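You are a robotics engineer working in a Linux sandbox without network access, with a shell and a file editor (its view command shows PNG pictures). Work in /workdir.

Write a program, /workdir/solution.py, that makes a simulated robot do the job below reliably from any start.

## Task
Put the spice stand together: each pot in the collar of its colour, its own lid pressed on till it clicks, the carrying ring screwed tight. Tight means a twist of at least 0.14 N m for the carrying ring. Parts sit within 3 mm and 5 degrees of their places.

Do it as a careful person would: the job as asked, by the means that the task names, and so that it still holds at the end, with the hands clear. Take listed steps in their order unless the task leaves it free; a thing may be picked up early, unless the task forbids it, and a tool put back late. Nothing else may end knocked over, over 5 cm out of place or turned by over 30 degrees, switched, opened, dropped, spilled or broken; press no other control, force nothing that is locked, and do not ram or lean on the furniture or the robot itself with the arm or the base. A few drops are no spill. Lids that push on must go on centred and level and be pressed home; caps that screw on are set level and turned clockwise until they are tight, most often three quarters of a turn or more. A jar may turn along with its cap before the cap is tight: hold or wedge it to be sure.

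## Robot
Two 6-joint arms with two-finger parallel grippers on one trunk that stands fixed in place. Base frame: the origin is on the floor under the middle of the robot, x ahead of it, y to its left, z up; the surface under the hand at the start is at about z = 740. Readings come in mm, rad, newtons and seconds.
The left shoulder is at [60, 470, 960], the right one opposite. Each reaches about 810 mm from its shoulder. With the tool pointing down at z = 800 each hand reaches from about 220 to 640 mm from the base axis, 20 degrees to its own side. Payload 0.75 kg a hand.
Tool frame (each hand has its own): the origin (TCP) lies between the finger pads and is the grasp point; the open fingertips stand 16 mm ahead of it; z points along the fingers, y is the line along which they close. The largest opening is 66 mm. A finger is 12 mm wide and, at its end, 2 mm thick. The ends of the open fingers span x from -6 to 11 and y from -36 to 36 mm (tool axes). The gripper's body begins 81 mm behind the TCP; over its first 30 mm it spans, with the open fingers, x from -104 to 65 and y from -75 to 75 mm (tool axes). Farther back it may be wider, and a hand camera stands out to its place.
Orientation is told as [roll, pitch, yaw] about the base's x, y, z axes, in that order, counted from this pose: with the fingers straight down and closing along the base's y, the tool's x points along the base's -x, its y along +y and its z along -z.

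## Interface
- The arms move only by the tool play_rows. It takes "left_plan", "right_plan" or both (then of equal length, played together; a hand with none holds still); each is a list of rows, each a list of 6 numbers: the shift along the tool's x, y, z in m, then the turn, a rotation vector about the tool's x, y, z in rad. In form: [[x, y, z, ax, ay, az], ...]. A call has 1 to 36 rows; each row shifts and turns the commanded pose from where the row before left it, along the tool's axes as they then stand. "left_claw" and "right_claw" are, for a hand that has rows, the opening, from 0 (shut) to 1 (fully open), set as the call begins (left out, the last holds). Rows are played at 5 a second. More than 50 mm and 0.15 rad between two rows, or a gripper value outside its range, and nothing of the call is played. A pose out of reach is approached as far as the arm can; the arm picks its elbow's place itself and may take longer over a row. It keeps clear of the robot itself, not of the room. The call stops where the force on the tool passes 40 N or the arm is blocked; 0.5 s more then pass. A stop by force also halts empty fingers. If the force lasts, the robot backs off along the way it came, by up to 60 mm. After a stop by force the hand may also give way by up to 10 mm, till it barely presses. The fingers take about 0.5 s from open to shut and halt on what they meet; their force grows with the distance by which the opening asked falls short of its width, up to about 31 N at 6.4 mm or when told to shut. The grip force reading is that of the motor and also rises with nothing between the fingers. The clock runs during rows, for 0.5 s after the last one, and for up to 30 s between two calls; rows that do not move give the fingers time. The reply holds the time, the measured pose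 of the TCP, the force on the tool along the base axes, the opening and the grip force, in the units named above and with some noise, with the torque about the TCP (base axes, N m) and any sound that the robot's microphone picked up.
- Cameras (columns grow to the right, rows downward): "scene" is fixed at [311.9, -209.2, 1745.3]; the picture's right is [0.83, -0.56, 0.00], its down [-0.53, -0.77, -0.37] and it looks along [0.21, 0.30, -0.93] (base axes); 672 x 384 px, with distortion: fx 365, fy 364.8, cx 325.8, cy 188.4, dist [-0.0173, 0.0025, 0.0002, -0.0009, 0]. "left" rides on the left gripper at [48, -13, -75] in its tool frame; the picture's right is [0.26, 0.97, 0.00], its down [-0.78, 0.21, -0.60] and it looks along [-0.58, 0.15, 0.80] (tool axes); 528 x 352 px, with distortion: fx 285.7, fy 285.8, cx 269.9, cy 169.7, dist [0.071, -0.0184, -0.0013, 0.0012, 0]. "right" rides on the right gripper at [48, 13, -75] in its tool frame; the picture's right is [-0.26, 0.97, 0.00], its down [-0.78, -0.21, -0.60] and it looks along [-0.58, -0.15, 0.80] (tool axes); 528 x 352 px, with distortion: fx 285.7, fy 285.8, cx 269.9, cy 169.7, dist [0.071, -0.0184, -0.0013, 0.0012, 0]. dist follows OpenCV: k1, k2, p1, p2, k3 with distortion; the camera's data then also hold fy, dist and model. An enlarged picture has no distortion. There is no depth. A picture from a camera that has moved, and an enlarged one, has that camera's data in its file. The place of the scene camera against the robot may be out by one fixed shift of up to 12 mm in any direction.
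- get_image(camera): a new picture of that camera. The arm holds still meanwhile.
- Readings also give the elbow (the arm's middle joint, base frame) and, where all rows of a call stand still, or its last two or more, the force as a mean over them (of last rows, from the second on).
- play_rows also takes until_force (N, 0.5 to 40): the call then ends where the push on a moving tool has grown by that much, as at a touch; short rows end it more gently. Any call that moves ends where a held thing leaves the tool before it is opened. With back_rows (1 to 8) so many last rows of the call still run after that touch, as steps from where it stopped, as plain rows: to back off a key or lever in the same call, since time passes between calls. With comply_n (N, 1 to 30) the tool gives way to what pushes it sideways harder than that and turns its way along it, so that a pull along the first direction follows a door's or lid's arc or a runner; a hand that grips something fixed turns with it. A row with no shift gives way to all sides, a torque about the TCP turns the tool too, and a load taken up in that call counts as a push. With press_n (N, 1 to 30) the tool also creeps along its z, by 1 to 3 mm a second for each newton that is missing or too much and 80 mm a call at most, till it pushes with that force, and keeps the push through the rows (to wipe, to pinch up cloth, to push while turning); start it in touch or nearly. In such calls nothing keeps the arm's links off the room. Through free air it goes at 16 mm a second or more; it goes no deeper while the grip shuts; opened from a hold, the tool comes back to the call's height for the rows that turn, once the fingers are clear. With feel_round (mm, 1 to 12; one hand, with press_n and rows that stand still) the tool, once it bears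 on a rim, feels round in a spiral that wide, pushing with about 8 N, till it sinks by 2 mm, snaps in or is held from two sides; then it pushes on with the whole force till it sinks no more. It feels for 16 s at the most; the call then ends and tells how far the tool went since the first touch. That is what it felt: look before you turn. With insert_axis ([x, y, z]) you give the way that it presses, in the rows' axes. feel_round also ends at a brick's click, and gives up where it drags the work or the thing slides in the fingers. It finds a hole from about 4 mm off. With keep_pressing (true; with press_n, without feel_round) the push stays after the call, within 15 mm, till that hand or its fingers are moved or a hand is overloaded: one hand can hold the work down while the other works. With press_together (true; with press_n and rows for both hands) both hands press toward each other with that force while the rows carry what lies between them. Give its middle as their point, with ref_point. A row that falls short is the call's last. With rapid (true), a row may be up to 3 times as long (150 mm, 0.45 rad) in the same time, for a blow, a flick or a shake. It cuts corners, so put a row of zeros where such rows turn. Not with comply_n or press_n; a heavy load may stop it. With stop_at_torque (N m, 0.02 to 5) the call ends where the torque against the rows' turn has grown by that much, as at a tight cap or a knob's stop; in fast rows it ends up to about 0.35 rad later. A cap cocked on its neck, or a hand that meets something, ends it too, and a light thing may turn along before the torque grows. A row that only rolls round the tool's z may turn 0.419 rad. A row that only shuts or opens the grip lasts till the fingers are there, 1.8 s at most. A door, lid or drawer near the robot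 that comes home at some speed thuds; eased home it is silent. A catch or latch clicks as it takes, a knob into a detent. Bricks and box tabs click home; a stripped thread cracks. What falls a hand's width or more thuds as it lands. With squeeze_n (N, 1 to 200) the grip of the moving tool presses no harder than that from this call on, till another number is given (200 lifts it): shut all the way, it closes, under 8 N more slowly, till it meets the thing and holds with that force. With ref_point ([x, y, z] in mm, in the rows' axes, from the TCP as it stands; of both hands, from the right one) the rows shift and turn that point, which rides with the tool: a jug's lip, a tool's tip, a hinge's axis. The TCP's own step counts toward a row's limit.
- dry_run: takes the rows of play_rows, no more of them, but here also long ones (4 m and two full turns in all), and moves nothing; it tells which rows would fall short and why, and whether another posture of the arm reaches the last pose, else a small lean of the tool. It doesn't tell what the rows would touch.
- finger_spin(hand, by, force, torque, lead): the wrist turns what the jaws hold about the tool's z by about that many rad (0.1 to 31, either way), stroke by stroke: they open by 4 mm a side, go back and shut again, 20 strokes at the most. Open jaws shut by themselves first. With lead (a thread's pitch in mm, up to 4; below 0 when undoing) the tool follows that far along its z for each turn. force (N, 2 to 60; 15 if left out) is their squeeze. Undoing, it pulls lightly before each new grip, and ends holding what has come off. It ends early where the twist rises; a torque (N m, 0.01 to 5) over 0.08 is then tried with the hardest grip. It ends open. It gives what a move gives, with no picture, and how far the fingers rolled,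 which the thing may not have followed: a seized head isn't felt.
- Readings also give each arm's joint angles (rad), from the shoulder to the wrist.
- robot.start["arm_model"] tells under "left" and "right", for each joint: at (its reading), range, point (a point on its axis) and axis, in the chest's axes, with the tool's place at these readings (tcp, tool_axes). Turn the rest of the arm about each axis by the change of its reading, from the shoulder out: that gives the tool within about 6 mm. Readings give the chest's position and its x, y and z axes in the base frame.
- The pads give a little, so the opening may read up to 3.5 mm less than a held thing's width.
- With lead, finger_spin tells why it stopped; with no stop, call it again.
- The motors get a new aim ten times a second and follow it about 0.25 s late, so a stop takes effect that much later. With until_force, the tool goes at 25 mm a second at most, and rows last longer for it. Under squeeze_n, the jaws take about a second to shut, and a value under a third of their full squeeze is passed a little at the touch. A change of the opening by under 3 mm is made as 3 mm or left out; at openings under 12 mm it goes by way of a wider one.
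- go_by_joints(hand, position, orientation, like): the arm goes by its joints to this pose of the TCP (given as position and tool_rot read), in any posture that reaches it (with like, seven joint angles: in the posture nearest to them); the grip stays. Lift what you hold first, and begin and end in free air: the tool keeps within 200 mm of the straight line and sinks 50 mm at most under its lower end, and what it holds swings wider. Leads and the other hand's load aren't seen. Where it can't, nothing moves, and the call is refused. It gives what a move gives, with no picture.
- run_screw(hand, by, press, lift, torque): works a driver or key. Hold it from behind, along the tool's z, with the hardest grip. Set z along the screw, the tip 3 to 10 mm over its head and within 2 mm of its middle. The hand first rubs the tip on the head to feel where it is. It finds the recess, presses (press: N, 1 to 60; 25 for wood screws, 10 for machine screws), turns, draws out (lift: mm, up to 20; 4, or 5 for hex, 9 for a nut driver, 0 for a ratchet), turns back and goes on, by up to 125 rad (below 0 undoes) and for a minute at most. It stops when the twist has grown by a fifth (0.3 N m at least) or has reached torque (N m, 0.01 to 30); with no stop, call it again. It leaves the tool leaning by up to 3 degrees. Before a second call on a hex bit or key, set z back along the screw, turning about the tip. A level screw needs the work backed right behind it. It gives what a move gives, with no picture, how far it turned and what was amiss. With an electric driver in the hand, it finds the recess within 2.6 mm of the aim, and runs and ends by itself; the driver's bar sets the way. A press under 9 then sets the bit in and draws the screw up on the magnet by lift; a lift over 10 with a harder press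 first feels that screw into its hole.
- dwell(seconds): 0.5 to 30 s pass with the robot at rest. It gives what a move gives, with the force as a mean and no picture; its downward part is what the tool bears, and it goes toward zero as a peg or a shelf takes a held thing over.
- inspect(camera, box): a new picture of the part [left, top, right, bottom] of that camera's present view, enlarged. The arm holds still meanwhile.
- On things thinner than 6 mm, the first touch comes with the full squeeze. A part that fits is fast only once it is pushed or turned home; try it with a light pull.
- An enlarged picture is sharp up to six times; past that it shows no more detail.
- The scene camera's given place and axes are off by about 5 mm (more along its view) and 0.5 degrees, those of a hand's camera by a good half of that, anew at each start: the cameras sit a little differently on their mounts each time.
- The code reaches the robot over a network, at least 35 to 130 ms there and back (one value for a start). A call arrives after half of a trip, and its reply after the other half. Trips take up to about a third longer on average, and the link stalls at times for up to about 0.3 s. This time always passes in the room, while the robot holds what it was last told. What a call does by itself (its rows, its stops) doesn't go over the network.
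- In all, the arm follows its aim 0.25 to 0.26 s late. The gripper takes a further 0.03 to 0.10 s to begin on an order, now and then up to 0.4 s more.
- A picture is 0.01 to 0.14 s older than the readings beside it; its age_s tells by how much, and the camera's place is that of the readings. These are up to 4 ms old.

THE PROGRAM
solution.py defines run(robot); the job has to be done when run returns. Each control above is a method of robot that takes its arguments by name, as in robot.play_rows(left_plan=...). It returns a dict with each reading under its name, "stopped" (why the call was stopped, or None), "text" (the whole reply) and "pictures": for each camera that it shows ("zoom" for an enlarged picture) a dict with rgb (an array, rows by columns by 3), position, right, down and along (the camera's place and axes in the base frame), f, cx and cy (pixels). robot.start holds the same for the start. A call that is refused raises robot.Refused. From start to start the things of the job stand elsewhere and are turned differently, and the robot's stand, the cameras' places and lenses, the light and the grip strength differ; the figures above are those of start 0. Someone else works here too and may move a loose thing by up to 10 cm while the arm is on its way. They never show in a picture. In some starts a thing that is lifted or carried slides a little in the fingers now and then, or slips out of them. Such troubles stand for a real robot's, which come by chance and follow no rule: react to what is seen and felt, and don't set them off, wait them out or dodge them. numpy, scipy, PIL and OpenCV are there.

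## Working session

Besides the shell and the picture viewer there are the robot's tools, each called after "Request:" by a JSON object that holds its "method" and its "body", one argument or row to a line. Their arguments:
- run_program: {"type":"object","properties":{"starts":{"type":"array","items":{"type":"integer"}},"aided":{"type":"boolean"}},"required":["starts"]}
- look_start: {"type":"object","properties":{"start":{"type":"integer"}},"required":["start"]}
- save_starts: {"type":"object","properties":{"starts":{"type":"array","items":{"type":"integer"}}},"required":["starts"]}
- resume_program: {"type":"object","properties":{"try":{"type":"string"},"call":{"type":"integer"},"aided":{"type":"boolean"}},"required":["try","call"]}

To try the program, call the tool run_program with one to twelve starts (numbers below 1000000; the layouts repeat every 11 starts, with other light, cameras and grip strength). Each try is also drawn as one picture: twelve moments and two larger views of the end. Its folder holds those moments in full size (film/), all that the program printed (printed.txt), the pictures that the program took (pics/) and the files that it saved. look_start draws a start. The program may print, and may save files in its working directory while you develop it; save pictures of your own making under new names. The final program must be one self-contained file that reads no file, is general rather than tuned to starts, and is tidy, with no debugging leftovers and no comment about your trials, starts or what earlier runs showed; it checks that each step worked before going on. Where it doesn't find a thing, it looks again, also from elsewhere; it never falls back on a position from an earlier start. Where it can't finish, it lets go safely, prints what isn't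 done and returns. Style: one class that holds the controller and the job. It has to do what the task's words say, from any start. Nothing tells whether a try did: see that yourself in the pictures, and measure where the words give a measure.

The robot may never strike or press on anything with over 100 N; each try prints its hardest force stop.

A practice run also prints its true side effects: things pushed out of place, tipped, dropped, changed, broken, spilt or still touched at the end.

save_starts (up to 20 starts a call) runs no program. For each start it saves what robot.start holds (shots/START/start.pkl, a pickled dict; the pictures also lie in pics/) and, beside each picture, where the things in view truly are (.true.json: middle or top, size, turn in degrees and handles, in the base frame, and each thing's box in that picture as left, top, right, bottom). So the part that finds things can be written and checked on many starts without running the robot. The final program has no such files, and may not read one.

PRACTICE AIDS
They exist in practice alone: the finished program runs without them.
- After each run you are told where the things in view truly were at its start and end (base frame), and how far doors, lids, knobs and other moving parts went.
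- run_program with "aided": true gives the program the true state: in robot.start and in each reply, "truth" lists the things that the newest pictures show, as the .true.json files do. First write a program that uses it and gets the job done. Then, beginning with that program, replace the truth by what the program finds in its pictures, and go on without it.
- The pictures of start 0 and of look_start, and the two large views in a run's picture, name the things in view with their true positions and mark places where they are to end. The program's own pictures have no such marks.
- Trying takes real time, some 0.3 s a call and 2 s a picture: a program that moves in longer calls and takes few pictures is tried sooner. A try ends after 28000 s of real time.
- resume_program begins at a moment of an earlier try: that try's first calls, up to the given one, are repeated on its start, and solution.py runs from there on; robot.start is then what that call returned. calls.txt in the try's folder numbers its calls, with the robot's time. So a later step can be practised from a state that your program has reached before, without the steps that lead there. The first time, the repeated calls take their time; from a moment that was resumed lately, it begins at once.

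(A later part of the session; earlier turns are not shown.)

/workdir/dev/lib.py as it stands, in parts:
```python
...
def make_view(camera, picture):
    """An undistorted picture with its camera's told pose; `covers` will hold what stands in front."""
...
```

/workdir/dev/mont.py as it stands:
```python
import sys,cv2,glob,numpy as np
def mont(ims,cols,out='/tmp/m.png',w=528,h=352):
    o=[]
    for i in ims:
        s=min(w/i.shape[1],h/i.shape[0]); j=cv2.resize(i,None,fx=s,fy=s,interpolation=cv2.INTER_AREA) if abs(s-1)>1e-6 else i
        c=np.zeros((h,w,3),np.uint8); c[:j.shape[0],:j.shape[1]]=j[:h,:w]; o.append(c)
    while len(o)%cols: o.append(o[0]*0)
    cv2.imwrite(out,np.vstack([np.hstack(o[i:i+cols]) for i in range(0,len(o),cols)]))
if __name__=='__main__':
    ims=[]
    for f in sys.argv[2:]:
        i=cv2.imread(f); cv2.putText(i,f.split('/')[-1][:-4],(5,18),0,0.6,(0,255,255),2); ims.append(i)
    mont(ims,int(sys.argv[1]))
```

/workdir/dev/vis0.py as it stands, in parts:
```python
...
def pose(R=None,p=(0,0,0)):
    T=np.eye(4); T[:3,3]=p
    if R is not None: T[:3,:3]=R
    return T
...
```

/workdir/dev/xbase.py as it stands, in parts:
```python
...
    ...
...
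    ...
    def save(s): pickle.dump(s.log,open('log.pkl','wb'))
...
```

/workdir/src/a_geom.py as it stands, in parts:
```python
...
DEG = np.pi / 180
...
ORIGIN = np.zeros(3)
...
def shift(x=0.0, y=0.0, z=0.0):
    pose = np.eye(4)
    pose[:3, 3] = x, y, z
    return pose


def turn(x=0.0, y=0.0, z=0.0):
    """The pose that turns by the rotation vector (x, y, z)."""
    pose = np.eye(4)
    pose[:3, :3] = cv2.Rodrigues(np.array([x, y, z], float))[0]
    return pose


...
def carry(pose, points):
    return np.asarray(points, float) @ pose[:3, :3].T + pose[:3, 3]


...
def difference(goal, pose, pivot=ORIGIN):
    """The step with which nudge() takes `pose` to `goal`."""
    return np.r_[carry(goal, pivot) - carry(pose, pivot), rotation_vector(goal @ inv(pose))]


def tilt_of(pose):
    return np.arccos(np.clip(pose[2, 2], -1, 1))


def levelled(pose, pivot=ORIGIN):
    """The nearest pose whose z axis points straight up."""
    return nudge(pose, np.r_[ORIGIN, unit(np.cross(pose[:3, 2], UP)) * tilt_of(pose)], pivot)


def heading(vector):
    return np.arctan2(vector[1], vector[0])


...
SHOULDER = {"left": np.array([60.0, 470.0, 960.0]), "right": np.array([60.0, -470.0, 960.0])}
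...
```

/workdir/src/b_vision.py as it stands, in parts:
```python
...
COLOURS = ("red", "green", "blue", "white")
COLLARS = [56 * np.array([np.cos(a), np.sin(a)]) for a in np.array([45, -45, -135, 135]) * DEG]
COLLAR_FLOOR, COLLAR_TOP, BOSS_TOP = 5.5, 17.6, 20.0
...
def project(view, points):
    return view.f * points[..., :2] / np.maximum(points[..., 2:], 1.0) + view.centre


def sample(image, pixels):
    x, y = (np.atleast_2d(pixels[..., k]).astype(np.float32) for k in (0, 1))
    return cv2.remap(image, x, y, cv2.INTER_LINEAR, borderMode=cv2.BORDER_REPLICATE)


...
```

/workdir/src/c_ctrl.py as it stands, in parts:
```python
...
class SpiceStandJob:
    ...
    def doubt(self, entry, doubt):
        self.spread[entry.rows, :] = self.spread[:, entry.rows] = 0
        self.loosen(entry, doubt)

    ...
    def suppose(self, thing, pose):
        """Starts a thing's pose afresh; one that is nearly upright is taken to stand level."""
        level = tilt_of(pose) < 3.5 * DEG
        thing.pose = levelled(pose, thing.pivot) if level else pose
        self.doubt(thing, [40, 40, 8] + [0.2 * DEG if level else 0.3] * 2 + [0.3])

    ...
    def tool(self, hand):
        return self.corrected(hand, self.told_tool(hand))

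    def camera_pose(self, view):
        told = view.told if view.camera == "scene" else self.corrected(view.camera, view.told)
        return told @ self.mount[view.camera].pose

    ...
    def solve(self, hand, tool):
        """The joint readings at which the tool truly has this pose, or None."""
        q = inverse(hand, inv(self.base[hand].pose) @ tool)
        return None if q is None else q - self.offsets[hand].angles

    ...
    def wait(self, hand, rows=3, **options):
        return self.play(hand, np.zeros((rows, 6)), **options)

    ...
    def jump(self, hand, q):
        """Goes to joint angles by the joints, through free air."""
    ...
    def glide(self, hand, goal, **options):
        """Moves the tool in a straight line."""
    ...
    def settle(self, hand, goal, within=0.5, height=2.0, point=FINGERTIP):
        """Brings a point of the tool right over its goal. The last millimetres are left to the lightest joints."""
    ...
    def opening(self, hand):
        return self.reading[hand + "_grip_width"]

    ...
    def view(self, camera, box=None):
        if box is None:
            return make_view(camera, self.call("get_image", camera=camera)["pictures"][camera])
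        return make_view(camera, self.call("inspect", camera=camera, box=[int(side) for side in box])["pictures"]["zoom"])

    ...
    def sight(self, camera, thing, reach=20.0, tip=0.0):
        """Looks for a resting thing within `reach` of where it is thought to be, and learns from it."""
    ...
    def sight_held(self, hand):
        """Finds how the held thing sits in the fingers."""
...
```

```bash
                   for tip, x, z in product(np.array([0, -6, 6]) * DEG, (0, -3, 3), (0, -3, 3, 6))]
        fit = max((refine(view, shape, seen, gap=1.5) for seen in slide(view, shape, guesses, 3, 0.75)[:4]),
                  key=lambda fit: fit.score, default=None)
        self.trace(view, grip.thing, fit)
        if fit is None or fit.score < 0.45:
            return False
        grip.pose = inv(to_camera) @ fit.seen
        return True

    def calibrate_mount(self, hand):
        view = self.view(hand)
        fit = fit_fingers(view, inv(self.camera_on_hand(hand)), self.opening(hand))
        self.trace(view, None, fit)
        if fit.score > 0.4:
            self.learn_mount(hand, fit)
        return fit.score > 0.4

    def trace(self, view, thing, fit):
        pass

E
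cat > dev/xbase.py <<'E'

import pickle
np.set_printoptions(precision=1,suppress=True,linewidth=170)
TN={'round spice stand':(STAND,None),'carrying ring':(RING,None)}
for c in COLOURS: TN[c+' spice pot']=(POT,c); TN[c+' pot lid']=(LID,c)
def truth_pose(t,shape):
    T=shift(*t['centre'])@turn(z=t['yaw']*DEG)
    if shape is RING: T=T@turn(x=t['tilt']*DEG)
    return T@shift(*-shape.middle)
class X(SpiceStandJob):
    def __init__(s,robot):
        super().__init__(robot); s.truth={t['name']:t for t in robot.start.get('truth',[])}; s.log=[]; s.by={}; s.verbose=True
    def from_truth(s):
        for n,(sh,c) in TN.items():
            if n in s.truth:
                t=s.add_thing(sh,c,truth_pose(s.truth[n],sh)); t.tn=n; s.by[t.name]=t
        s.stand=s.by['stand']; s.doubt(s.stand,[1,1,.3,.001,.001,.01])
    def call(s,control,**a):
        r=super().call(control,**a)
        for t in r.get('truth') or []: s.truth[t['name']]=t
        extra=[l for l in r['text'].split('\n') if l and not l.startswith(('time','left','right','chest','truth')) ]
        if (extra and control not in('get_image','inspect')) or r.get('stopped'): print('   !!',control,s.reading['time'],r.get('stopped'),[e[:200] for e in extra])
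        return r
    def trace(s,view,thing,fit):
        if fit is None: print('   no fit'); return
        shape=thing.shape if thing else finger_shape(s.opening(view.camera))
        im=view.rgb[:,:,::-1].copy(); P,_=visible_outline(view,shape,fit.seen,2.5)
        for u in project(view,carry(fit.seen,P)) if len(P) else []: cv2.circle(im,(int(u[0]*16),int(u[1]*16)),14,(255,0,255),-1,cv2.LINE_AA,4)
        n=len(s.log); name=thing.name if thing else 'fingers'
        cv2.putText(im,'%d %s %.2f'%(n,name,fit.score),(4,18),0,.6,(0,255,255),2); cv2.imwrite('t%03d.jpg'%n,im)
        s.log.append(dict(name=name,view={k:v for k,v in vars(view).items() if k not in('tones','maps')},seen=fit.seen,score=fit.score,cam=s.camera_pose(view),opening=s.opening(view.camera) if view.camera in HANDS else 0,truth=dict(s.truth)))
        if s.verbose:
            d=difference(s.camera_pose(view)@fit.seen,thing.pose,thing.pivot) if thing else difference(fit.seen,inv(s.camera_on_hand(view.camera)))
            print('   t%d %s %.2f'%(n,name,fit.score),d[:3],d[3:]/DEG)
    def save(s): pickle.dump(s.log,open('log.pkl','wb'))
    def tr(s,thing):
        s.call('get_image',camera='scene'); t=s.truth[thing.tn]; return np.array(t['centre']),t['yaw'],t['tilt']
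    def pose_at(s,hand,tip,tilt=0,daz=0,roll=0):
        T=turn(z=heading(np.asarray(tip)-SHOULDER[hand])+daz)@turn(y=-tilt)@FINGERS_DOWN@turn(z=roll)
        return shift(*tip)@T@shift(*-FINGERTIP)
    def least_tilt(s,hand,tip,heights=(0,60)):
        for t in np.arange(0,60,2)*DEG:
            qs=[s.solve(hand,shift(z=z)@s.pose_at(hand,tip,t)) for z in heights]
            if all(q is not None and q[2]>.58 and q[1]<1.15 for q in qs): return t
    def force(s,h): return np.array(s.reading[h+'_wrist_force'])
    def park(s,h): s.jump(h,inverse(h,shift(*(SHOULDER[h]+[280,0,20]))@FINGERS_DOWN))
    def survey_stand(s,h):
        c=s.stand.pose[:3,3]; first=True
        for tilt,daz,roll,z,back in ((25,0,0,130,30),(35,-30,-25,100,30),(35,30,25,100,30)):
            T=s.pose_at(h,c+[0,0,z]-back*unit((c-SHOULDER[h])*[1,1,0]),tilt*DEG,daz*DEG,roll*DEG)
            T=nudge(T,np.r_[-70*unit(T[:3,0]*[1,1,0])*-1,0,0,0]); q=s.solve(h,T)
            if q is None or q[4]<.25 or q[2]<.5: print('skip',q); continue
            s.jump(h,q)
            if first: s.calibrate_mount(h)
            s.sight(h,s.stand,35 if first else 15,4*DEG if first else 0); first=False
        print('offsets',s.offsets[h].angles/DEG,'base',s.base[h].pose[:3,3],'mount',s.mount[h].pose[:3,3])
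E
cat > dev/x1.py <<'E'
def run(robot):
    s=X(robot); s.from_truth(); h='left'
    s.park('right'); s.survey_stand(h)
    # drag the stand by its stud
    c=s.stand.pose[:3,3].copy(); tip=c+[0,0,23]; t=s.least_tilt(h,tip); print('tilt',t/DEG)
    G=s.pose_at(h,tip,t)
    s.wait(h,opening=30); s.jump(h,s.solve(h,shift(z=90)@G)); s.sight(h,s.stand,10)
    s.settle(h,shift(z=25)@G,1); s.sight(h,s.stand,10); G=s.pose_at(h,s.stand.pose[:3,3]+[0,0,23.5],t)
    print(s.settle(h,G,1,1.5),difference(G,s.tool(h))[:3],s.reading['time'])
    s.wait(h,5,opening=0); print('grip',s.opening(h),s.reading['left_gripper_force']); s.view(h)
    for k in range(4):
        s.glide(h,shift(-12*(k+1),12*(k+1))@G,free=False,pace=8); print(difference(s.tool(h),G)[:3],s.force(h),s.opening(h),s.tr(s.stand))
    s.wait(h,3,opening=30); s.glide(h,shift(z=80)@s.tool(h)); print(s.tr(s.stand))
    s.save()
E
cat > src/build.sh <<'E'
#!/bin/sh
# usage: src/build.sh [experiment]  -> solution.py
cd /workdir
if [ -n "$1" ]; then cat src/[a-y]_*.py dev/xbase.py dev/$1.py > solution.py; else cat src/[a-z]_*.py > solution.py; fi
cat src/[a-y]_*.py dev/xbase.py > dev/lib.py
python3 -c "import ast;ast.parse(open('solution.py').read())"
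E
chmod +x src/build.sh; src/build.sh x1
python3 - <<'E'
import sys; sys.path.insert(0,'/workdir/dev')
from lib import *
import all0
for h in HANDS:
    q=np.array([.3,.4,1.2,.2,.9,-.5]); T=forward(h,q); R,p=all0.fk(h,q); print(abs(T[:3,:3]-R).max(),abs(T[:3,3]-p).max(),abs(inverse(h,T)-q).max(),abs(jacobian(h,q,p)-all0.jac(h,q)).max(), abs(pose_from_reading(p,rpy_of(T))-T).max())
w=np.array([.1,.2,.3]);a=np.array([1.,2,4]); print(np.cross(a,np.eye(3))@w*10,np.cross(w,a)*10)
import json
for s in range(11):
    t={x['name']:x for x in json.load(open(f'shots/{s}/pics/000_scene.true.json'))['things']}
    c=t['round spice stand']['centre']; print(s,c,round(norm((c-SHOULDER['left'])[:2])),t['round spice stand']['yaw'],' '.join('%s%s(%d,%d)'%(n[0],'P' if 'spice' in n else 'L' if 'lid' in n else '',*x['centre'][:2]) for n,x in t.items() if n in TN and 'stand' not in n))
E
```

```text
2.220446049250313e-16 0.0 4.440892098500626e-16 0.0002826572895600066 3.3306690738754696e-16
2.220446049250313e-16 5.684341886080802e-14 4.440892098500626e-16 0.0002826572895600066 5.684341886080802e-14
[ 2. -1.  0.] [ 2. -1.  0.]
0 [537.0, 129.0, 766.0] 586 82.0 rP(673,-81) gP(585,277) bP(527,-230) wP(616,409) rL(508,349) gL(434,-146) bL(490,455) wL(409,-58) c(642,-197)
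1 [546.0, 77.0, 766.0] 625 -90.0 rP(648,-55) gP(600,237) bP(661,-231) wP(638,343) rL(476,398) gL(426,-110) bL(410,262) wL(440,-187) c(530,-298)
2 [536.0, 113.0, 766.0] 595 -85.0 rP(669,-50) gP(680,264) bP(521,-309) wP(652,350) rL(476,395) gL(489,-207) bL(423,-31) wL(423,-126) c(588,-266)
3 [560.0, 33.0, 766.0] 664 90.0 rP(700,202) gP(588,238) bP(579,-222) wP(614,360) rL(464,277) gL(412,-184) bL(485,376) wL(488,-106) c(681,-224)
4 [560.0, 25.0, 766.0] 669 -90.0 rP(588,205) gP(690,214) bP(530,-207) wP(600,297) rL(430,181) gL(487,-288) bL(437,281) wL(439,-178) c(614,-292)
5 [543.0, 13.0, 766.0] 665 -88.0 rP(672,68) gP(635,-131) bP(624,-349) wP(531,352) rL(456,245) gL(460,-276) bL(417,161) wL(404,-150) c(525,-151)
6 [560.0, 75.0, 766.0] 637 -90.0 rP(593,-100) gP(587,212) bP(672,-214) wP(554,415) rL(419,317) gL(512,-322) bL(459,389) wL(482,-150) c(617,-312)
7 [551.0, 22.0, 766.0] 665 -91.0 rP(601,-176) gP(609,216) bP(571,-373) wP(541,306) rL(428,195) gL(446,-107) bL(459,300) wL(475,-367) c(587,-279)
8 [537.0, 50.0, 766.0] 636 -92.0 rP(638,-129) gP(596,208) bP(636,-282) wP(543,285) rL(401,232) gL(438,-229) bL(478,256) wL(407,-84) c(628,-209)
9 [552.0, 100.0, 766.0] 616 -6.0 rP(611,-48) gP(622,274) bP(605,-286) wP(568,357) rL(476,421) gL(423,-180) bL(443,241) wL(414,-38) c(522,-135)
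10 [539.0, 115.0, 766.0] 596 -94.0 rP(685,129) gP(639,295) bP(594,-108) wP(540,461) rL(422,401) gL(486,-50) bL(472,294) wL(443,-219) c(654,-149)
```

Request:
{"method": "run_program", "body": {
  "starts": [4],
  "aided": true
}}

```text
start 4: the program ran to its end; ended at 39 s after 35 calls; force stops 0; side effects: none; picture: runs/012_start4/film.png
truly, at the start (base frame, mm): round spice stand middle [560.0, 25.0, 766.0], turned -90.0 degrees; red spice pot middle [588.0, 205.0, 769.0], turned 55.0 degrees; green spice pot middle [690.0, 214.0, 769.0], turned -137.0 degrees; blue spice pot middle [530.0, -207.0, 769.0], turned 93.0 degrees; white spice pot middle [600.0, 297.0, 769.0], turned 139.0 degrees; red pot lid middle [430.0, 181.0, 764.0], turned 148.0 degrees; green pot lid middle [487.0, -288.0, 764.0], turned -24.0 degrees; blue pot lid middle [437.0, 281.0, 764.0], turned 49.0 degrees; white pot lid middle [439.0, -178.0, 764.0], turned 57.0 degrees; carrying ring middle [614.0, -292.0, 759.0], turned 154.0 degrees; grey felt board middle [560.0, 25.0, 750.0], turned -90.0 degrees
truly, at the end (base frame, mm): round spice stand middle [515.0, 69.0, 766.0], turned -86.0 degrees; red spice pot middle [588.0, 205.0, 769.0], turned 55.0 degrees; green spice pot middle [690.0, 214.0, 769.0], turned -137.0 degrees; blue spice pot middle [530.0, -207.0, 769.0], turned 93.0 degrees; white spice pot middle [600.0, 297.0, 769.0], turned 139.0 degrees; green pot lid middle [487.0, -288.0, 764.0], turned -24.0 degrees; blue pot lid middle [437.0, 281.0, 764.0], turned 49.0 degrees; white pot lid middle [439.0, -178.0, 764.0], turned 57.0 degrees; carrying ring middle [614.0, -292.0, 759.0], turned 155.0 degrees; grey felt board middle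 [560.0, 25.0, 750.0], turned -90.0 degrees; leaflet middle [835.0, 25.0, 873.0], turned -90.0 degrees
   t0 fingers 0.95 [ 4.2 -0.4 -2.8] [-0.  -0.1  0.1]
   t1 stand 0.67 [ 1.6 -0.3  2.8] [-1.5  1.4  2. ]
   t2 stand 0.67 [-2.   1.2 -1.3] [0.1 0.3 0. ]
   t3 stand 0.68 [-0.1 -0.6  0.3] [ 0.   0.1 -0. ]
offsets [-0.4  0.3 -0.   1.4 -0.2  1.1] base [-0.7  0.3 -0.7] mount [-4.2  0.2  2.7]
tilt 24.0
   t4 stand 0.69 [-0.6 -0.  -0.4] [ 0.5 -0.4  0.4]
   t5 stand 0.70 [0.  0.1 0.2] [-0.1  0.   0. ]
True [-0.2 -0.1 -1.2] 25.0
grip 5.4 22.7
[-11.4  11.1  -0.1] [ 11.9 -11.7  -6.1] 5.4 (array([549.,  35., 766.]), -88.0, 0)
[-24.   22.8  -0.3] [ 13.1 -11.8  -5.6] 5.4 (array([537.,  46., 766.]), -87.0, 0)
[-35.6  34.1  -0.4] [ 11.5 -10.2  -6.6] 5.4 (array([527.,  57., 766.]), -86.0, 0)
[-48.   47.2  -0.4] [ 9.3 -8.5 -8.5] 5.4 (array([515.,  69., 766.]), -86.0, 0)
(array([515.,  69., 766.]), -86.0, 0)
```

```bash
cd /workdir; cat runs/012_start4/printed.txt | cut -c1-260
```

```text
   t0 fingers 0.95 [ 4.2 -0.4 -2.8] [-0.  -0.1  0.1]
   t1 stand 0.67 [ 1.6 -0.3  2.8] [-1.5  1.4  2. ]
   t2 stand 0.67 [-2.   1.2 -1.3] [0.1 0.3 0. ]
   t3 stand 0.68 [-0.1 -0.6  0.3] [ 0.   0.1 -0. ]
offsets [-0.4  0.3 -0.   1.4 -0.2  1.1] base [-0.7  0.3 -0.7] mount [-4.2  0.2  2.7]
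tilt 24.0
   t4 stand 0.69 [-0.6 -0.  -0.4] [ 0.5 -0.4  0.4]
   t5 stand 0.70 [0.  0.1 0.2] [-0.1  0.   0. ]
True [-0.2 -0.1 -1.2] 25.0
grip 5.4 22.7
[-11.4  11.1  -0.1] [ 11.9 -11.7  -6.1] 5.4 (array([549.,  35., 766.]), -88.0, 0)
[-24.   22.8  -0.3] [ 13.1 -11.8  -5.6] 5.4 (array([537.,  46., 766.]), -87.0, 0)
[-35.6  34.1  -0.4] [ 11.5 -10.2  -6.6] 5.4 (array([527.,  57., 766.]), -86.0, 0)
[-48.   47.2  -0.4] [ 9.3 -8.5 -8.5] 5.4 (array([515.,  69., 766.]), -86.0, 0)
(array([515.,  69., 766.]), -86.0, 0)
```

View /workdir/runs/012_start4/film.png

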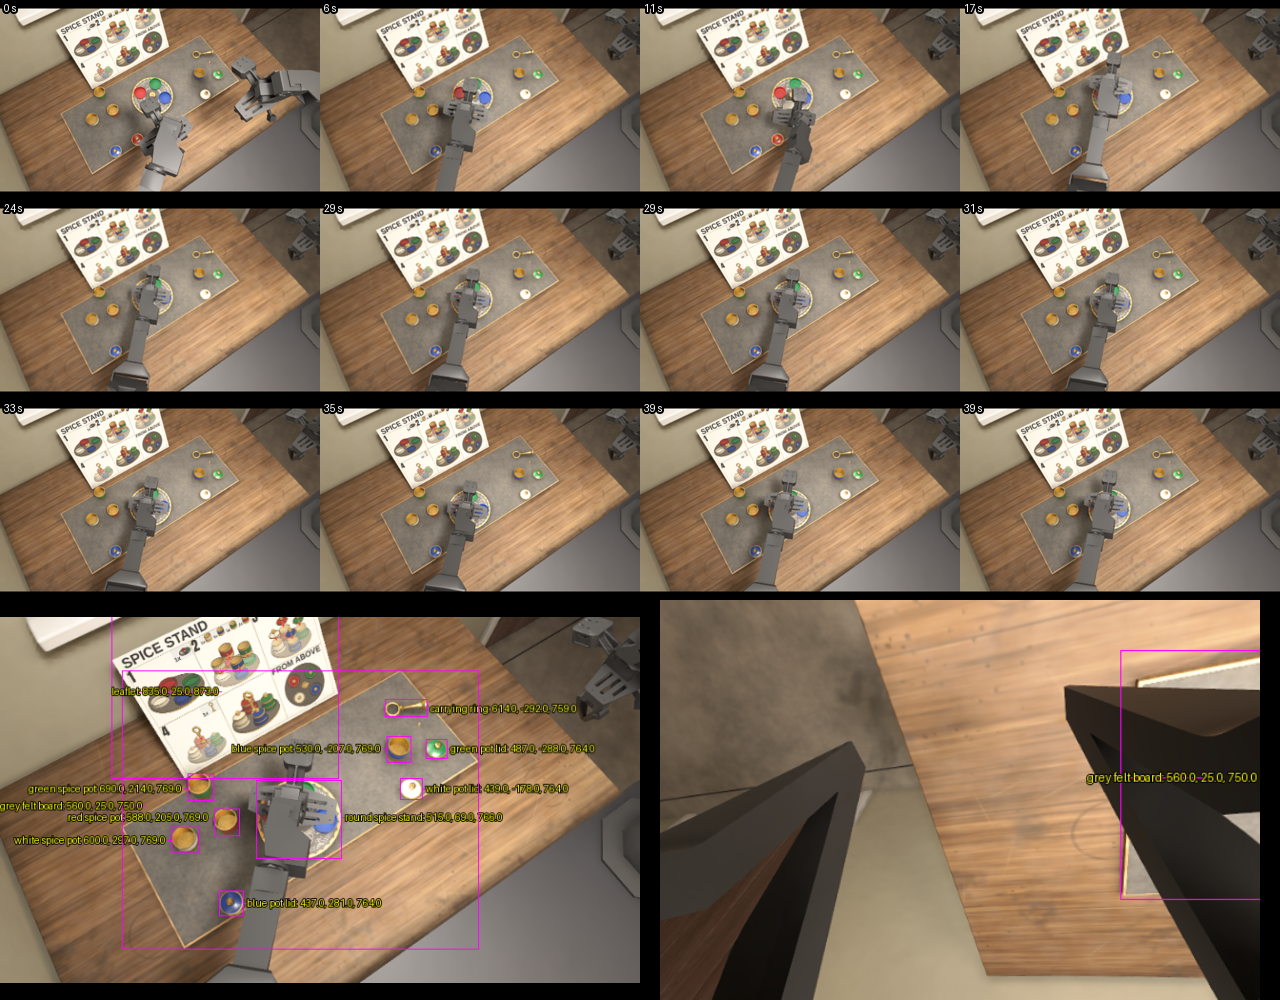

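```bash
cd /workdir
cat >> dev/xbase.py <<'E'
    def drag(s,to):
        h='left'; c=s.stand.pose[:3,3].copy(); tip=c+[0,0,23]; t=s.least_tilt(h,tip); G=s.pose_at(h,tip,t)
        s.wait(h,opening=30); s.jump(h,s.solve(h,shift(z=90)@G)); s.sight(h,s.stand,10)
        s.settle(h,shift(z=25)@G,1); s.sight(h,s.stand,10); G=s.pose_at(h,s.stand.pose[:3,3]+[0,0,23.5],t)
        s.settle(h,G,1,1.5); s.wait(h,5,opening=0); d=np.r_[to-c[:2],0]
        s.glide(h,shift(*d)@G,free=False,pace=8); s.wait(h,3,opening=30); s.glide(h,shift(z=90)@s.tool(h))
        s.suppose(s.stand,shift(*d)@s.stand.pose); s.doubt(s.stand,[9,9,.3,.001,.001,.2]); s.sight(h,s.stand,15,5*DEG)
    def pick(s,h,th,tilt,z,op,daz=0,roll=0):
        G=lambda: s.pose_at(h,carry(th.pose,[0,0,z]),tilt,daz,roll)
        s.wait(h,1,opening=op); s.jump(h,s.solve(h,shift(z=100)@G())); ok=s.sight(h,th,24)
        s.glide(h,shift(z=th.shape.height-z+15)@G()); ok=ok and s.sight(h,th,8)
        if not ok: print('LOST',th.name,s.tr(th)); s.glide(h,shift(z=100)@G()); return False
        s.settle(h,shift(z=th.shape.height-z+4)@G(),1.0,3); s.settle(h,G(),0.8,1.5); print('at grasp',difference(G(),s.tool(h))[:3])
        s.wait(h,5,opening=0); print('grip',s.opening(h),s.reading[h+'_gripper_force'])
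        s.held[h]=SimpleNamespace(thing=th,pose=inv(s.tool(h))@th.pose); p0=s.held[h].pose
        s.glide(h,shift(z=90)@s.tool(h),pace=20); v=s.verbose; s.verbose=False; ok=s.sight_held(h); s.verbose=v
        d=difference(s.held[h].pose,p0,th.pivot); print('held',ok,len(s.log)-1,'%.2f'%s.log[-1]['score'],d[:3],d[3:]/DEG,s.opening(h)); return ok
    def over(s,h,p):
        # tool pose that puts the held thing level at p, turned so that the tool leans away from the shoulder
        H=s.held[h].pose; T=levelled(s.tool(h)@H)@inv(H); T=turn(z=heading(p-SHOULDER[h])-heading(-T[:3,0]))@T
        return shift(*(p-carry(T@H,ORIGIN)))@T
    def put(s,h,z0,z1,k):
        th=s.held[h].thing; P=lambda z: carry(s.stand.pose,[*COLLARS[k],z]); pt=lambda: s.held[h].pose[:3,3]
        s.jump(h,s.solve(h,s.over(h,P(z0+55)))); s.sight(h,s.stand,10)
        s.glide(h,s.over(h,P(z0+12))); s.sight(h,s.stand,6); p0=s.held[h].pose; v=s.verbose; s.verbose=False; s.sight_held(h); s.verbose=v; d=difference(s.held[h].pose,p0,th.pivot); print('held',d[:3],d[3:]/DEG)
        t0=s.reading['time']; ok=s.settle(h,s.over(h,P(z0+4)),0.35,2,pt()); d=difference(s.tool(h),s.over(h,P(z0)),pt()); print('hover',ok,d[:3],d[3:]/DEG,s.reading['time']-t0)
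        G=s.over(h,P(z0))
        for z in np.arange(-3,z1-z0,-4):
            s.glide(h,shift(z=z)@G,free=False,pace=5); d=difference(s.tool(h),G,pt()); print('  down',z,d[:3],d[3:]/DEG,s.force(h))
        return G
    def release(s,h,op):
        th=s.held[h].thing; s.suppose(th,s.tool(h)@s.held.pop(h).pose)
        s.wait(h,4,opening=op); s.glide(h,shift(z=35)@s.tool(h)); s.sight(h,s.stand,6); s.sight(h,th,6)
        M=inv(s.stand.pose)@s.log[-1]['cam']@s.log[-1]['seen']; print('placed',th.name,M[:3,3]-[*COLLARS[COLOURS.index(th.colour)],0],tilt_of(M)/DEG); s.glide(h,shift(z=60)@s.tool(h))
E
cat > dev/x2.py <<'E'
def run(robot):
    s=X(robot); s.from_truth(); h='left'; s.verbose=False
    s.park('right'); s.survey_stand(h); s.drag(np.array([505,85])); s.verbose=True
    v=s.view(h); 
    for k,c in enumerate(COLLARS): print(k,sample(v.rgb,project(v,carry(inv(s.camera_pose(v))@s.stand.pose,[[*c,6]]))))
    try:
      for col in ('red','white','green'):
        th=s.by[col+' pot']; k=COLOURS.index(col); P=carry(s.stand.pose,[*COLLARS[k],22])
        t=max(s.least_tilt(h,P,(0,80)),s.least_tilt(h,carry(th.pose,[0,0,18]),(0,100))); print(col,'tilt',t/DEG,s.reading['time'])
        if not s.pick(h,th,t,19,66): continue
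        s.put(h,COLLAR_TOP,-3,k); s.release(h,58)
    finally: s.save()
E
src/build.sh x2
```

```text
(no output)
```

Request:
{"method": "run_program", "body": {
  "starts": [4],
  "aided": true
}}

```text
start 4: the program ran to its end; ended at 150 s after 123 calls; force stops 0; side effects: none; picture: runs/013_start4/film.png
truly, at the start (base frame, mm): round spice stand middle [560.0, 25.0, 766.0], turned -90.0 degrees; red spice pot middle [588.0, 205.0, 769.0], turned 55.0 degrees; green spice pot middle [690.0, 214.0, 769.0], turned -137.0 degrees; blue spice pot middle [530.0, -207.0, 769.0], turned 93.0 degrees; white spice pot middle [600.0, 297.0, 769.0], turned 139.0 degrees; red pot lid middle [430.0, 181.0, 764.0], turned 148.0 degrees; green pot lid middle [487.0, -288.0, 764.0], turned -24.0 degrees; blue pot lid middle [437.0, 281.0, 764.0], turned 49.0 degrees; white pot lid middle [439.0, -178.0, 764.0], turned 57.0 degrees; carrying ring middle [614.0, -292.0, 759.0], turned 154.0 degrees; grey felt board middle [560.0, 25.0, 750.0], turned -90.0 degrees
truly, at the end (base frame, mm): round spice stand middle [525.0, 59.0, 766.0], turned -87.0 degrees; red spice pot middle [548.0, 42.0, 790.0], turned 37.0 degrees; green spice pot middle [690.0, 214.0, 769.0], turned -137.0 degrees; blue spice pot middle [530.0, -207.0, 769.0], turned 93.0 degrees; white spice pot middle [547.0, 122.0, 789.0], turned 120.0 degrees; red pot lid middle [430.0, 181.0, 764.0], turned 148.0 degrees; green pot lid middle [487.0, -288.0, 764.0], turned -24.0 degrees; blue pot lid middle [437.0, 281.0, 764.0], turned 49.0 degrees; white pot lid middle [439.0, -178.0, 764.0], turned 57.0 degrees; carrying ring middle [614.0, -292.0, 759.0], turned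 154.0 degrees; leaflet middle [835.0, 25.0, 873.0], turned -90.0 degrees; grey felt board middle [560.0, 25.0, 750.0], turned -90.0 degrees
offsets [-0.4  0.3 -0.1  1.4 -0.2  1.2] base [-0.9  0.2 -0.8] mount [-4.2  0.2  2.7]
   !! play_rows 40.0 stopped in row 15 (left hand): the held thing left the tool; the commanded pose is now the measured one ['stopped in row 15 (left hand): the held thing left the tool; the commanded pose is now the measured one']
0 [[[0 0 0]]]
1 [[[0 0 0]]]
2 [[[0 0 0]]]
3 [[[0 0 0]]]
red tilt 18.0 43.8
   t6 red pot 0.94 [ 0.4  0.3 -2.3] [-0.5 -1.9  0.1]
   t7 red pot 0.82 [ 0.1 -0.2 -0.3] [-0.3 -0.3 -0.1]
at grasp [ 0.6 -0.4 -0.6]
grip 47.2 23.0
held True 8 0.76 [-1.   0.5  1. ] [-0.2 -0.4 -0.2] 47.2
held [ 0.1 -0.1 -0. ] [-0.2  2.   0.1]
hover False [-0.1  1.3  5.9] [0.3 0.3 0.2] 10.199999999999989
  down -3.0 [ 2.7 -1.4  3.6] [-0.4 -0.6 -0.3] [ 2.1 -3.5 13.3]
  down -7.0 [ 3.2 -2.5  3.5] [-0.6 -0.7 -0.4] [-0.7  0.  14.3]
  down -11.0 [ 4.5 -3.7  2.7] [-0.9 -1.  -0.3] [ 0.  -1.1 16.2]
  down -15.0 [ 5.7 -4.9  2.5] [-1.1 -1.4 -0.3] [ 2.4 -4.  16.7]
  down -19.0 [ 6.9 -5.8  1. ] [-1.2 -1.9 -0.3] [ 0.3 -2.6 16.3]
   t10 red pot 0.76 [-3.2  2.3 -0.1] [3.  3.  0.3]
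placed red pot [ 2.1  2.1 18.5] 4.199036493626382
white tilt 4.0 90.8
   t11 white pot 0.92 [ 2.   0.5 -2.4] [-0.6 -0.8  0. ]
   t12 white pot 0.85 [-0.3  0.  -0.4] [-0.3 -0.7 -0.1]
at grasp [-0.3 -0.2 -0.1]
grip 47.5 23.0
held True 13 0.78 [0.2 0.5 0.1] [-0.  -0.6 -0.6] 47.5
   t14 stand 0.15 [ 6.9 -6.9  2.4] [-2.1 -2.4  1.4]
   t15 stand 0.13 [ 4.1 -3.   4.3] [-3.1  0.3  1.4]
held [ 0.  -0.1  0. ] [ 0.1  0.1 -0.1]
hover False [ 0.   1.3 -0.1] [ 0.2  0.1 -0.1] 11.300000000000011
  down -3.0 [ 1.2 -0.3 -0.1] [-0.  -0.2  0.5] [ 3.3 -0.2  6.5]
  down -7.0 [ 2.3 -1.1 -0.7] [-0.2 -0.5  0.4] [-4.9  3.5  9.8]
  down -11.0 [ 3.3 -1.8 -1.5] [-0.4 -0.9  0.4] [ 2.5 -2.  11.3]
  down -15.0 [ 4.3 -2.6 -2.2] [-0.6 -1.1  0.4] [ 1.   0.1 13.1]
  down -19.0 [ 5.3 -3.1 -3.3] [-0.8 -1.3  0.4] [-0.6  1.8 13.4]
   t17 stand 0.21 [ 6.4 -0.6 -0.2] [-3.2 -0.7 -0. ]
   t18 white pot 0.44 [-0.6  0.1  0. ] [-0.2  0.2  0. ]
placed white pot [ 2.8  4.1 14.3] 0.3017823084823475
green tilt 28.0 142.9
LOST green pot (array([690., 214., 769.]), -137.0, 0)
```

```bash
cd /workdir; head -c 2500 runs/013_start4/printed.txt | cut -c1-200
```

```text
offsets [-0.4  0.3 -0.1  1.4 -0.2  1.2] base [-0.9  0.2 -0.8] mount [-4.2  0.2  2.7]
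   !! play_rows 40.0 stopped in row 15 (left hand): the held thing left the tool; the commanded pose is now the measured one ['stopped in row 15 (left hand): the held thing left the tool; the commande
0 [[[0 0 0]]]
1 [[[0 0 0]]]
2 [[[0 0 0]]]
3 [[[0 0 0]]]
red tilt 18.0 43.8
   t6 red pot 0.94 [ 0.4  0.3 -2.3] [-0.5 -1.9  0.1]
   t7 red pot 0.82 [ 0.1 -0.2 -0.3] [-0.3 -0.3 -0.1]
at grasp [ 0.6 -0.4 -0.6]
grip 47.2 23.0
held True 8 0.76 [-1.   0.5  1. ] [-0.2 -0.4 -0.2] 47.2
held [ 0.1 -0.1 -0. ] [-0.2  2.   0.1]
hover False [-0.1  1.3  5.9] [0.3 0.3 0.2] 10.199999999999989
  down -3.0 [ 2.7 -1.4  3.6] [-0.4 -0.6 -0.3] [ 2.1 -3.5 13.3]
  down -7.0 [ 3.2 -2.5  3.5] [-0.6 -0.7 -0.4] [-0.7  0.  14.3]
  down -11.0 [ 4.5 -3.7  2.7] [-0.9 -1.  -0.3] [ 0.  -1.1 16.2]
  down -15.0 [ 5.7 -4.9  2.5] [-1.1 -1.4 -0.3] [ 2.4 -4.  16.7]
  down -19.0 [ 6.9 -5.8  1. ] [-1.2 -1.9 -0.3] [ 0.3 -2.6 16.3]
   t10 red pot 0.76 [-3.2  2.3 -0.1] [3.  3.  0.3]
placed red pot [ 2.1  2.1 18.5] 4.199036493626382
white tilt 4.0 90.8
   t11 white pot 0.92 [ 2.   0.5 -2.4] [-0.6 -0.8  0. ]
   t12 white pot 0.85 [-0.3  0.  -0.4] [-0.3 -0.7 -0.1]
at grasp [-0.3 -0.2 -0.1]
grip 47.5 23.0
held True 13 0.78 [0.2 0.5 0.1] [-0.  -0.6 -0.6] 47.5
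   t14 stand 0.15 [ 6.9 -6.9  2.4] [-2.1 -2.4  1.4]
   t15 stand 0.13 [ 4.1 -3.   4.3] [-3.1  0.3  1.4]
held [ 0.  -0.1  0. ] [ 0.1  0.1 -0.1]
hover False [ 0.   1.3 -0.1] [ 0.2  0.1 -0.1] 11.300000000000011
  down -3.0 [ 1.2 -0.3 -0.1] [-0.  -0.2  0.5] [ 3.3 -0.2  6.5]
  down -7.0 [ 2.3 -1.1 -0.7] [-0.2 -0.5  0.4] [-4.9  3.5  9.8]
  down -11.0 [ 3.3 -1.8 -1.5] [-0.4 -0.9  0.4] [ 2.5 -2.  11.3]
  down -15.0 [ 4.3 -2.6 -2.2] [-0.6 -1.1  0.4] [ 1.   0.1 13.1]
  down -19.0 [ 5.3 -3.1 -3.3] [-0.8 -1.3  0.4] [-0.6  1.8 13.4]
   t17 stand 0.21 [ 6.4 -0.6 -0.2] [-3.2 -0.7 -0. ]
   t18 white pot 0.44 [-0.6  0.1  0. ] [-0.2  0.2  0. ]
placed white pot [ 2.8  4.1 14.3] 0.3017823084823475
green tilt 28.0 142.9
LOST green pot (array([690., 214., 769.]), -137.0, 0)
```

```bash
cd /workdir/runs/013_start4; ls; python3 ../../dev/mont.py 3 t004.jpg t005.jpg t007.jpg t008.jpg t014.jpg t015.jpg
```

```text
calls.txt
film
film.png
log.pkl
pics
printed.txt
solution.py
t000.jpg
t001.jpg
t002.jpg
t003.jpg
t004.jpg
t005.jpg
t006.jpg
t007.jpg
t008.jpg
t009.jpg
t010.jpg
t011.jpg
t012.jpg
t013.jpg
t014.jpg
t015.jpg
t016.jpg
t017.jpg
t018.jpg
```

View /tmp/m.png

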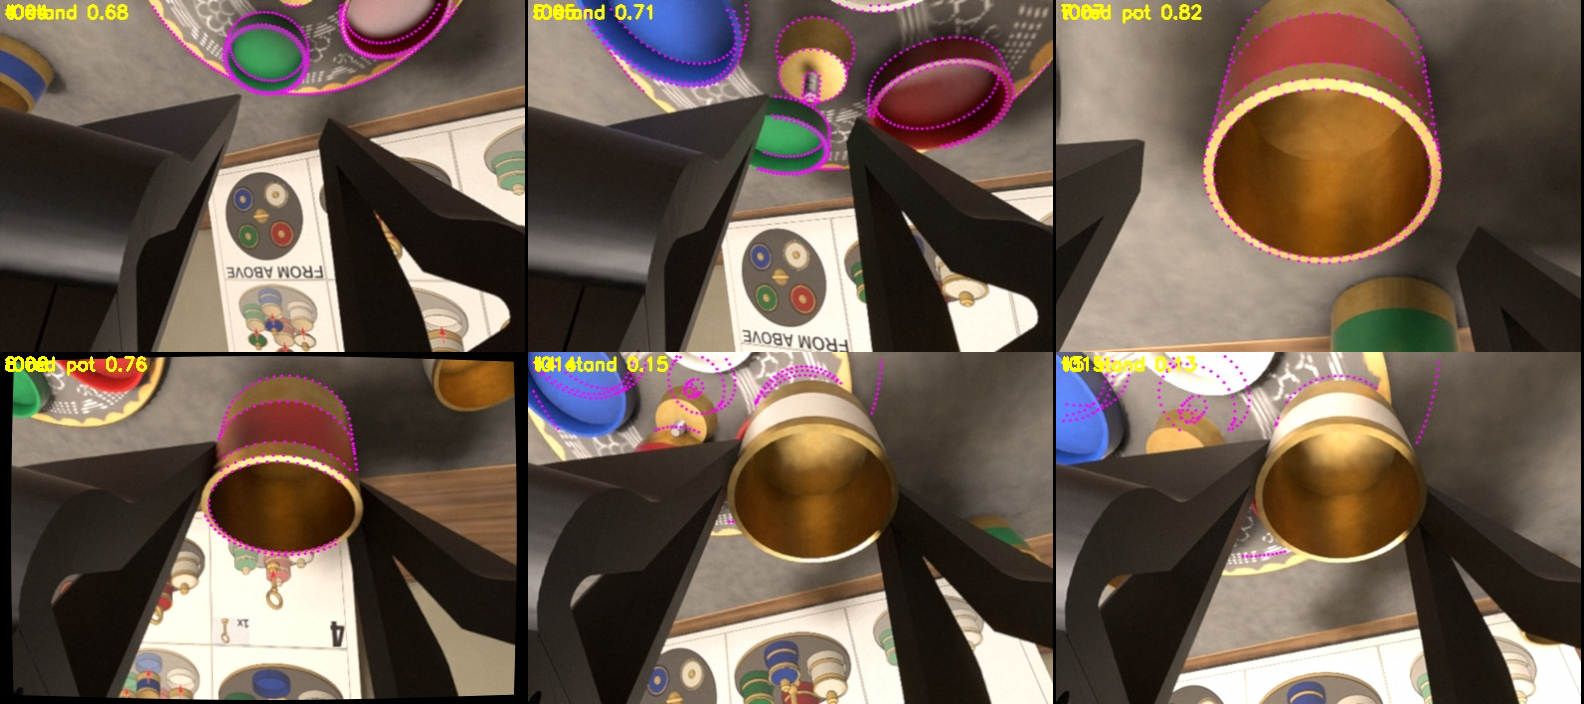

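```bash
cd /workdir
cat > /tmp/a.py <<'E'
import sys,json; sys.path.insert(0,'/workdir/dev')
from lib import *
from mont import mont
ims=[]
for s in range(11):
    t={x['name']:x for x in json.load(open(f'shots/{s}/pics/000_scene.true.json'))['things']}
    c=np.array(t['round spice stand']['centre'][:2]); P=np.array([x['centre'][:2] for n,x in t.items() if n in TN and 'stand' not in n])
    o=[]
    for D in (590,575,560):
      best=None
      for g in product(np.arange(c[0]-56,c[0]+20,4),np.arange(c[1]-10,c[1]+200,4)):
        g=np.array(g)
        if norm(g-SHOULDER['left'][:2])>D: continue
        d=np.min([norm(P-(c+(g-c)*k),axis=1) for k in np.linspace(0,1,12)],0); k=((d<122).sum(),round(norm(g-c)),tuple(g))
        best=min(best,k) if best else k
      o.append(best[:2])
    print(s,o,np.array(t['grey felt board']['centre'][:2])-c,np.array(t['leaflet']['centre'][:2])-c if 'leaflet' in t else None)
    v=make_view('scene',pickle.load(open(f'shots/{s}/start.pkl','rb'))['pictures']['scene']); im=v.rgb[:,:,::-1].copy()
    def line(a,b,col): u=project(v,carry(inv(v.told),[a,b])).astype(int); cv2.line(im,tuple(u[0].tolist()),tuple(u[1].tolist()),col,1)
    line((c[0]-205,-200,740),(c[0]-205,400,740),(0,255,0)); line((c[0]-270,-200,740),(c[0]-270,400,740),(255,0,255))
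    for z in (740,870,1005): line((c[0]+178+.5*(z-740),c[1]-250,z),(c[0]+178+.5*(z-740),c[1]+250,z),(0,0,255))
    ims.append(im)
mont(ims[:6]+ims[8:],3,w=504,h=288)
E
python3 /tmp/a.py
```

```text
0 [(np.int64(0), 2), (np.int64(0), 13), (np.int64(0), 27)] [12.  8.] None
1 [(np.int64(0), 36), (np.int64(0), 51), (np.int64(0), 66)] [0. 0.] None
2 [(np.int64(0), 7), (np.int64(0), 21), (np.int64(0), 36)] [ 23. -25.] None
3 [(np.int64(0), 75), (np.int64(0), 93), (np.int64(0), 113)] [-1. 15.] None
4 [(np.int64(0), 81), (np.int64(1), 99), (np.int64(2), 120)] [0. 0.] None
5 [(np.int64(0), 103), (np.int64(0), 142), (np.int64(1), 113)] [0. 0.] None
6 [(np.int64(0), 48), (np.int64(0), 64), (np.int64(1), 78)] [0. 0.] None
7 [(np.int64(0), 75), (np.int64(1), 93), (np.int64(1), 113)] [0. 0.] None
8 [(np.int64(0), 47), (np.int64(0), 61), (np.int64(0), 78)] [0. 0.] None
9 [(np.int64(0), 27), (np.int64(0), 41), (np.int64(0), 56)] [-1. 10.] None
10 [(np.int64(0), 7), (np.int64(0), 22), (np.int64(0), 37)] [10. 24.] None
```

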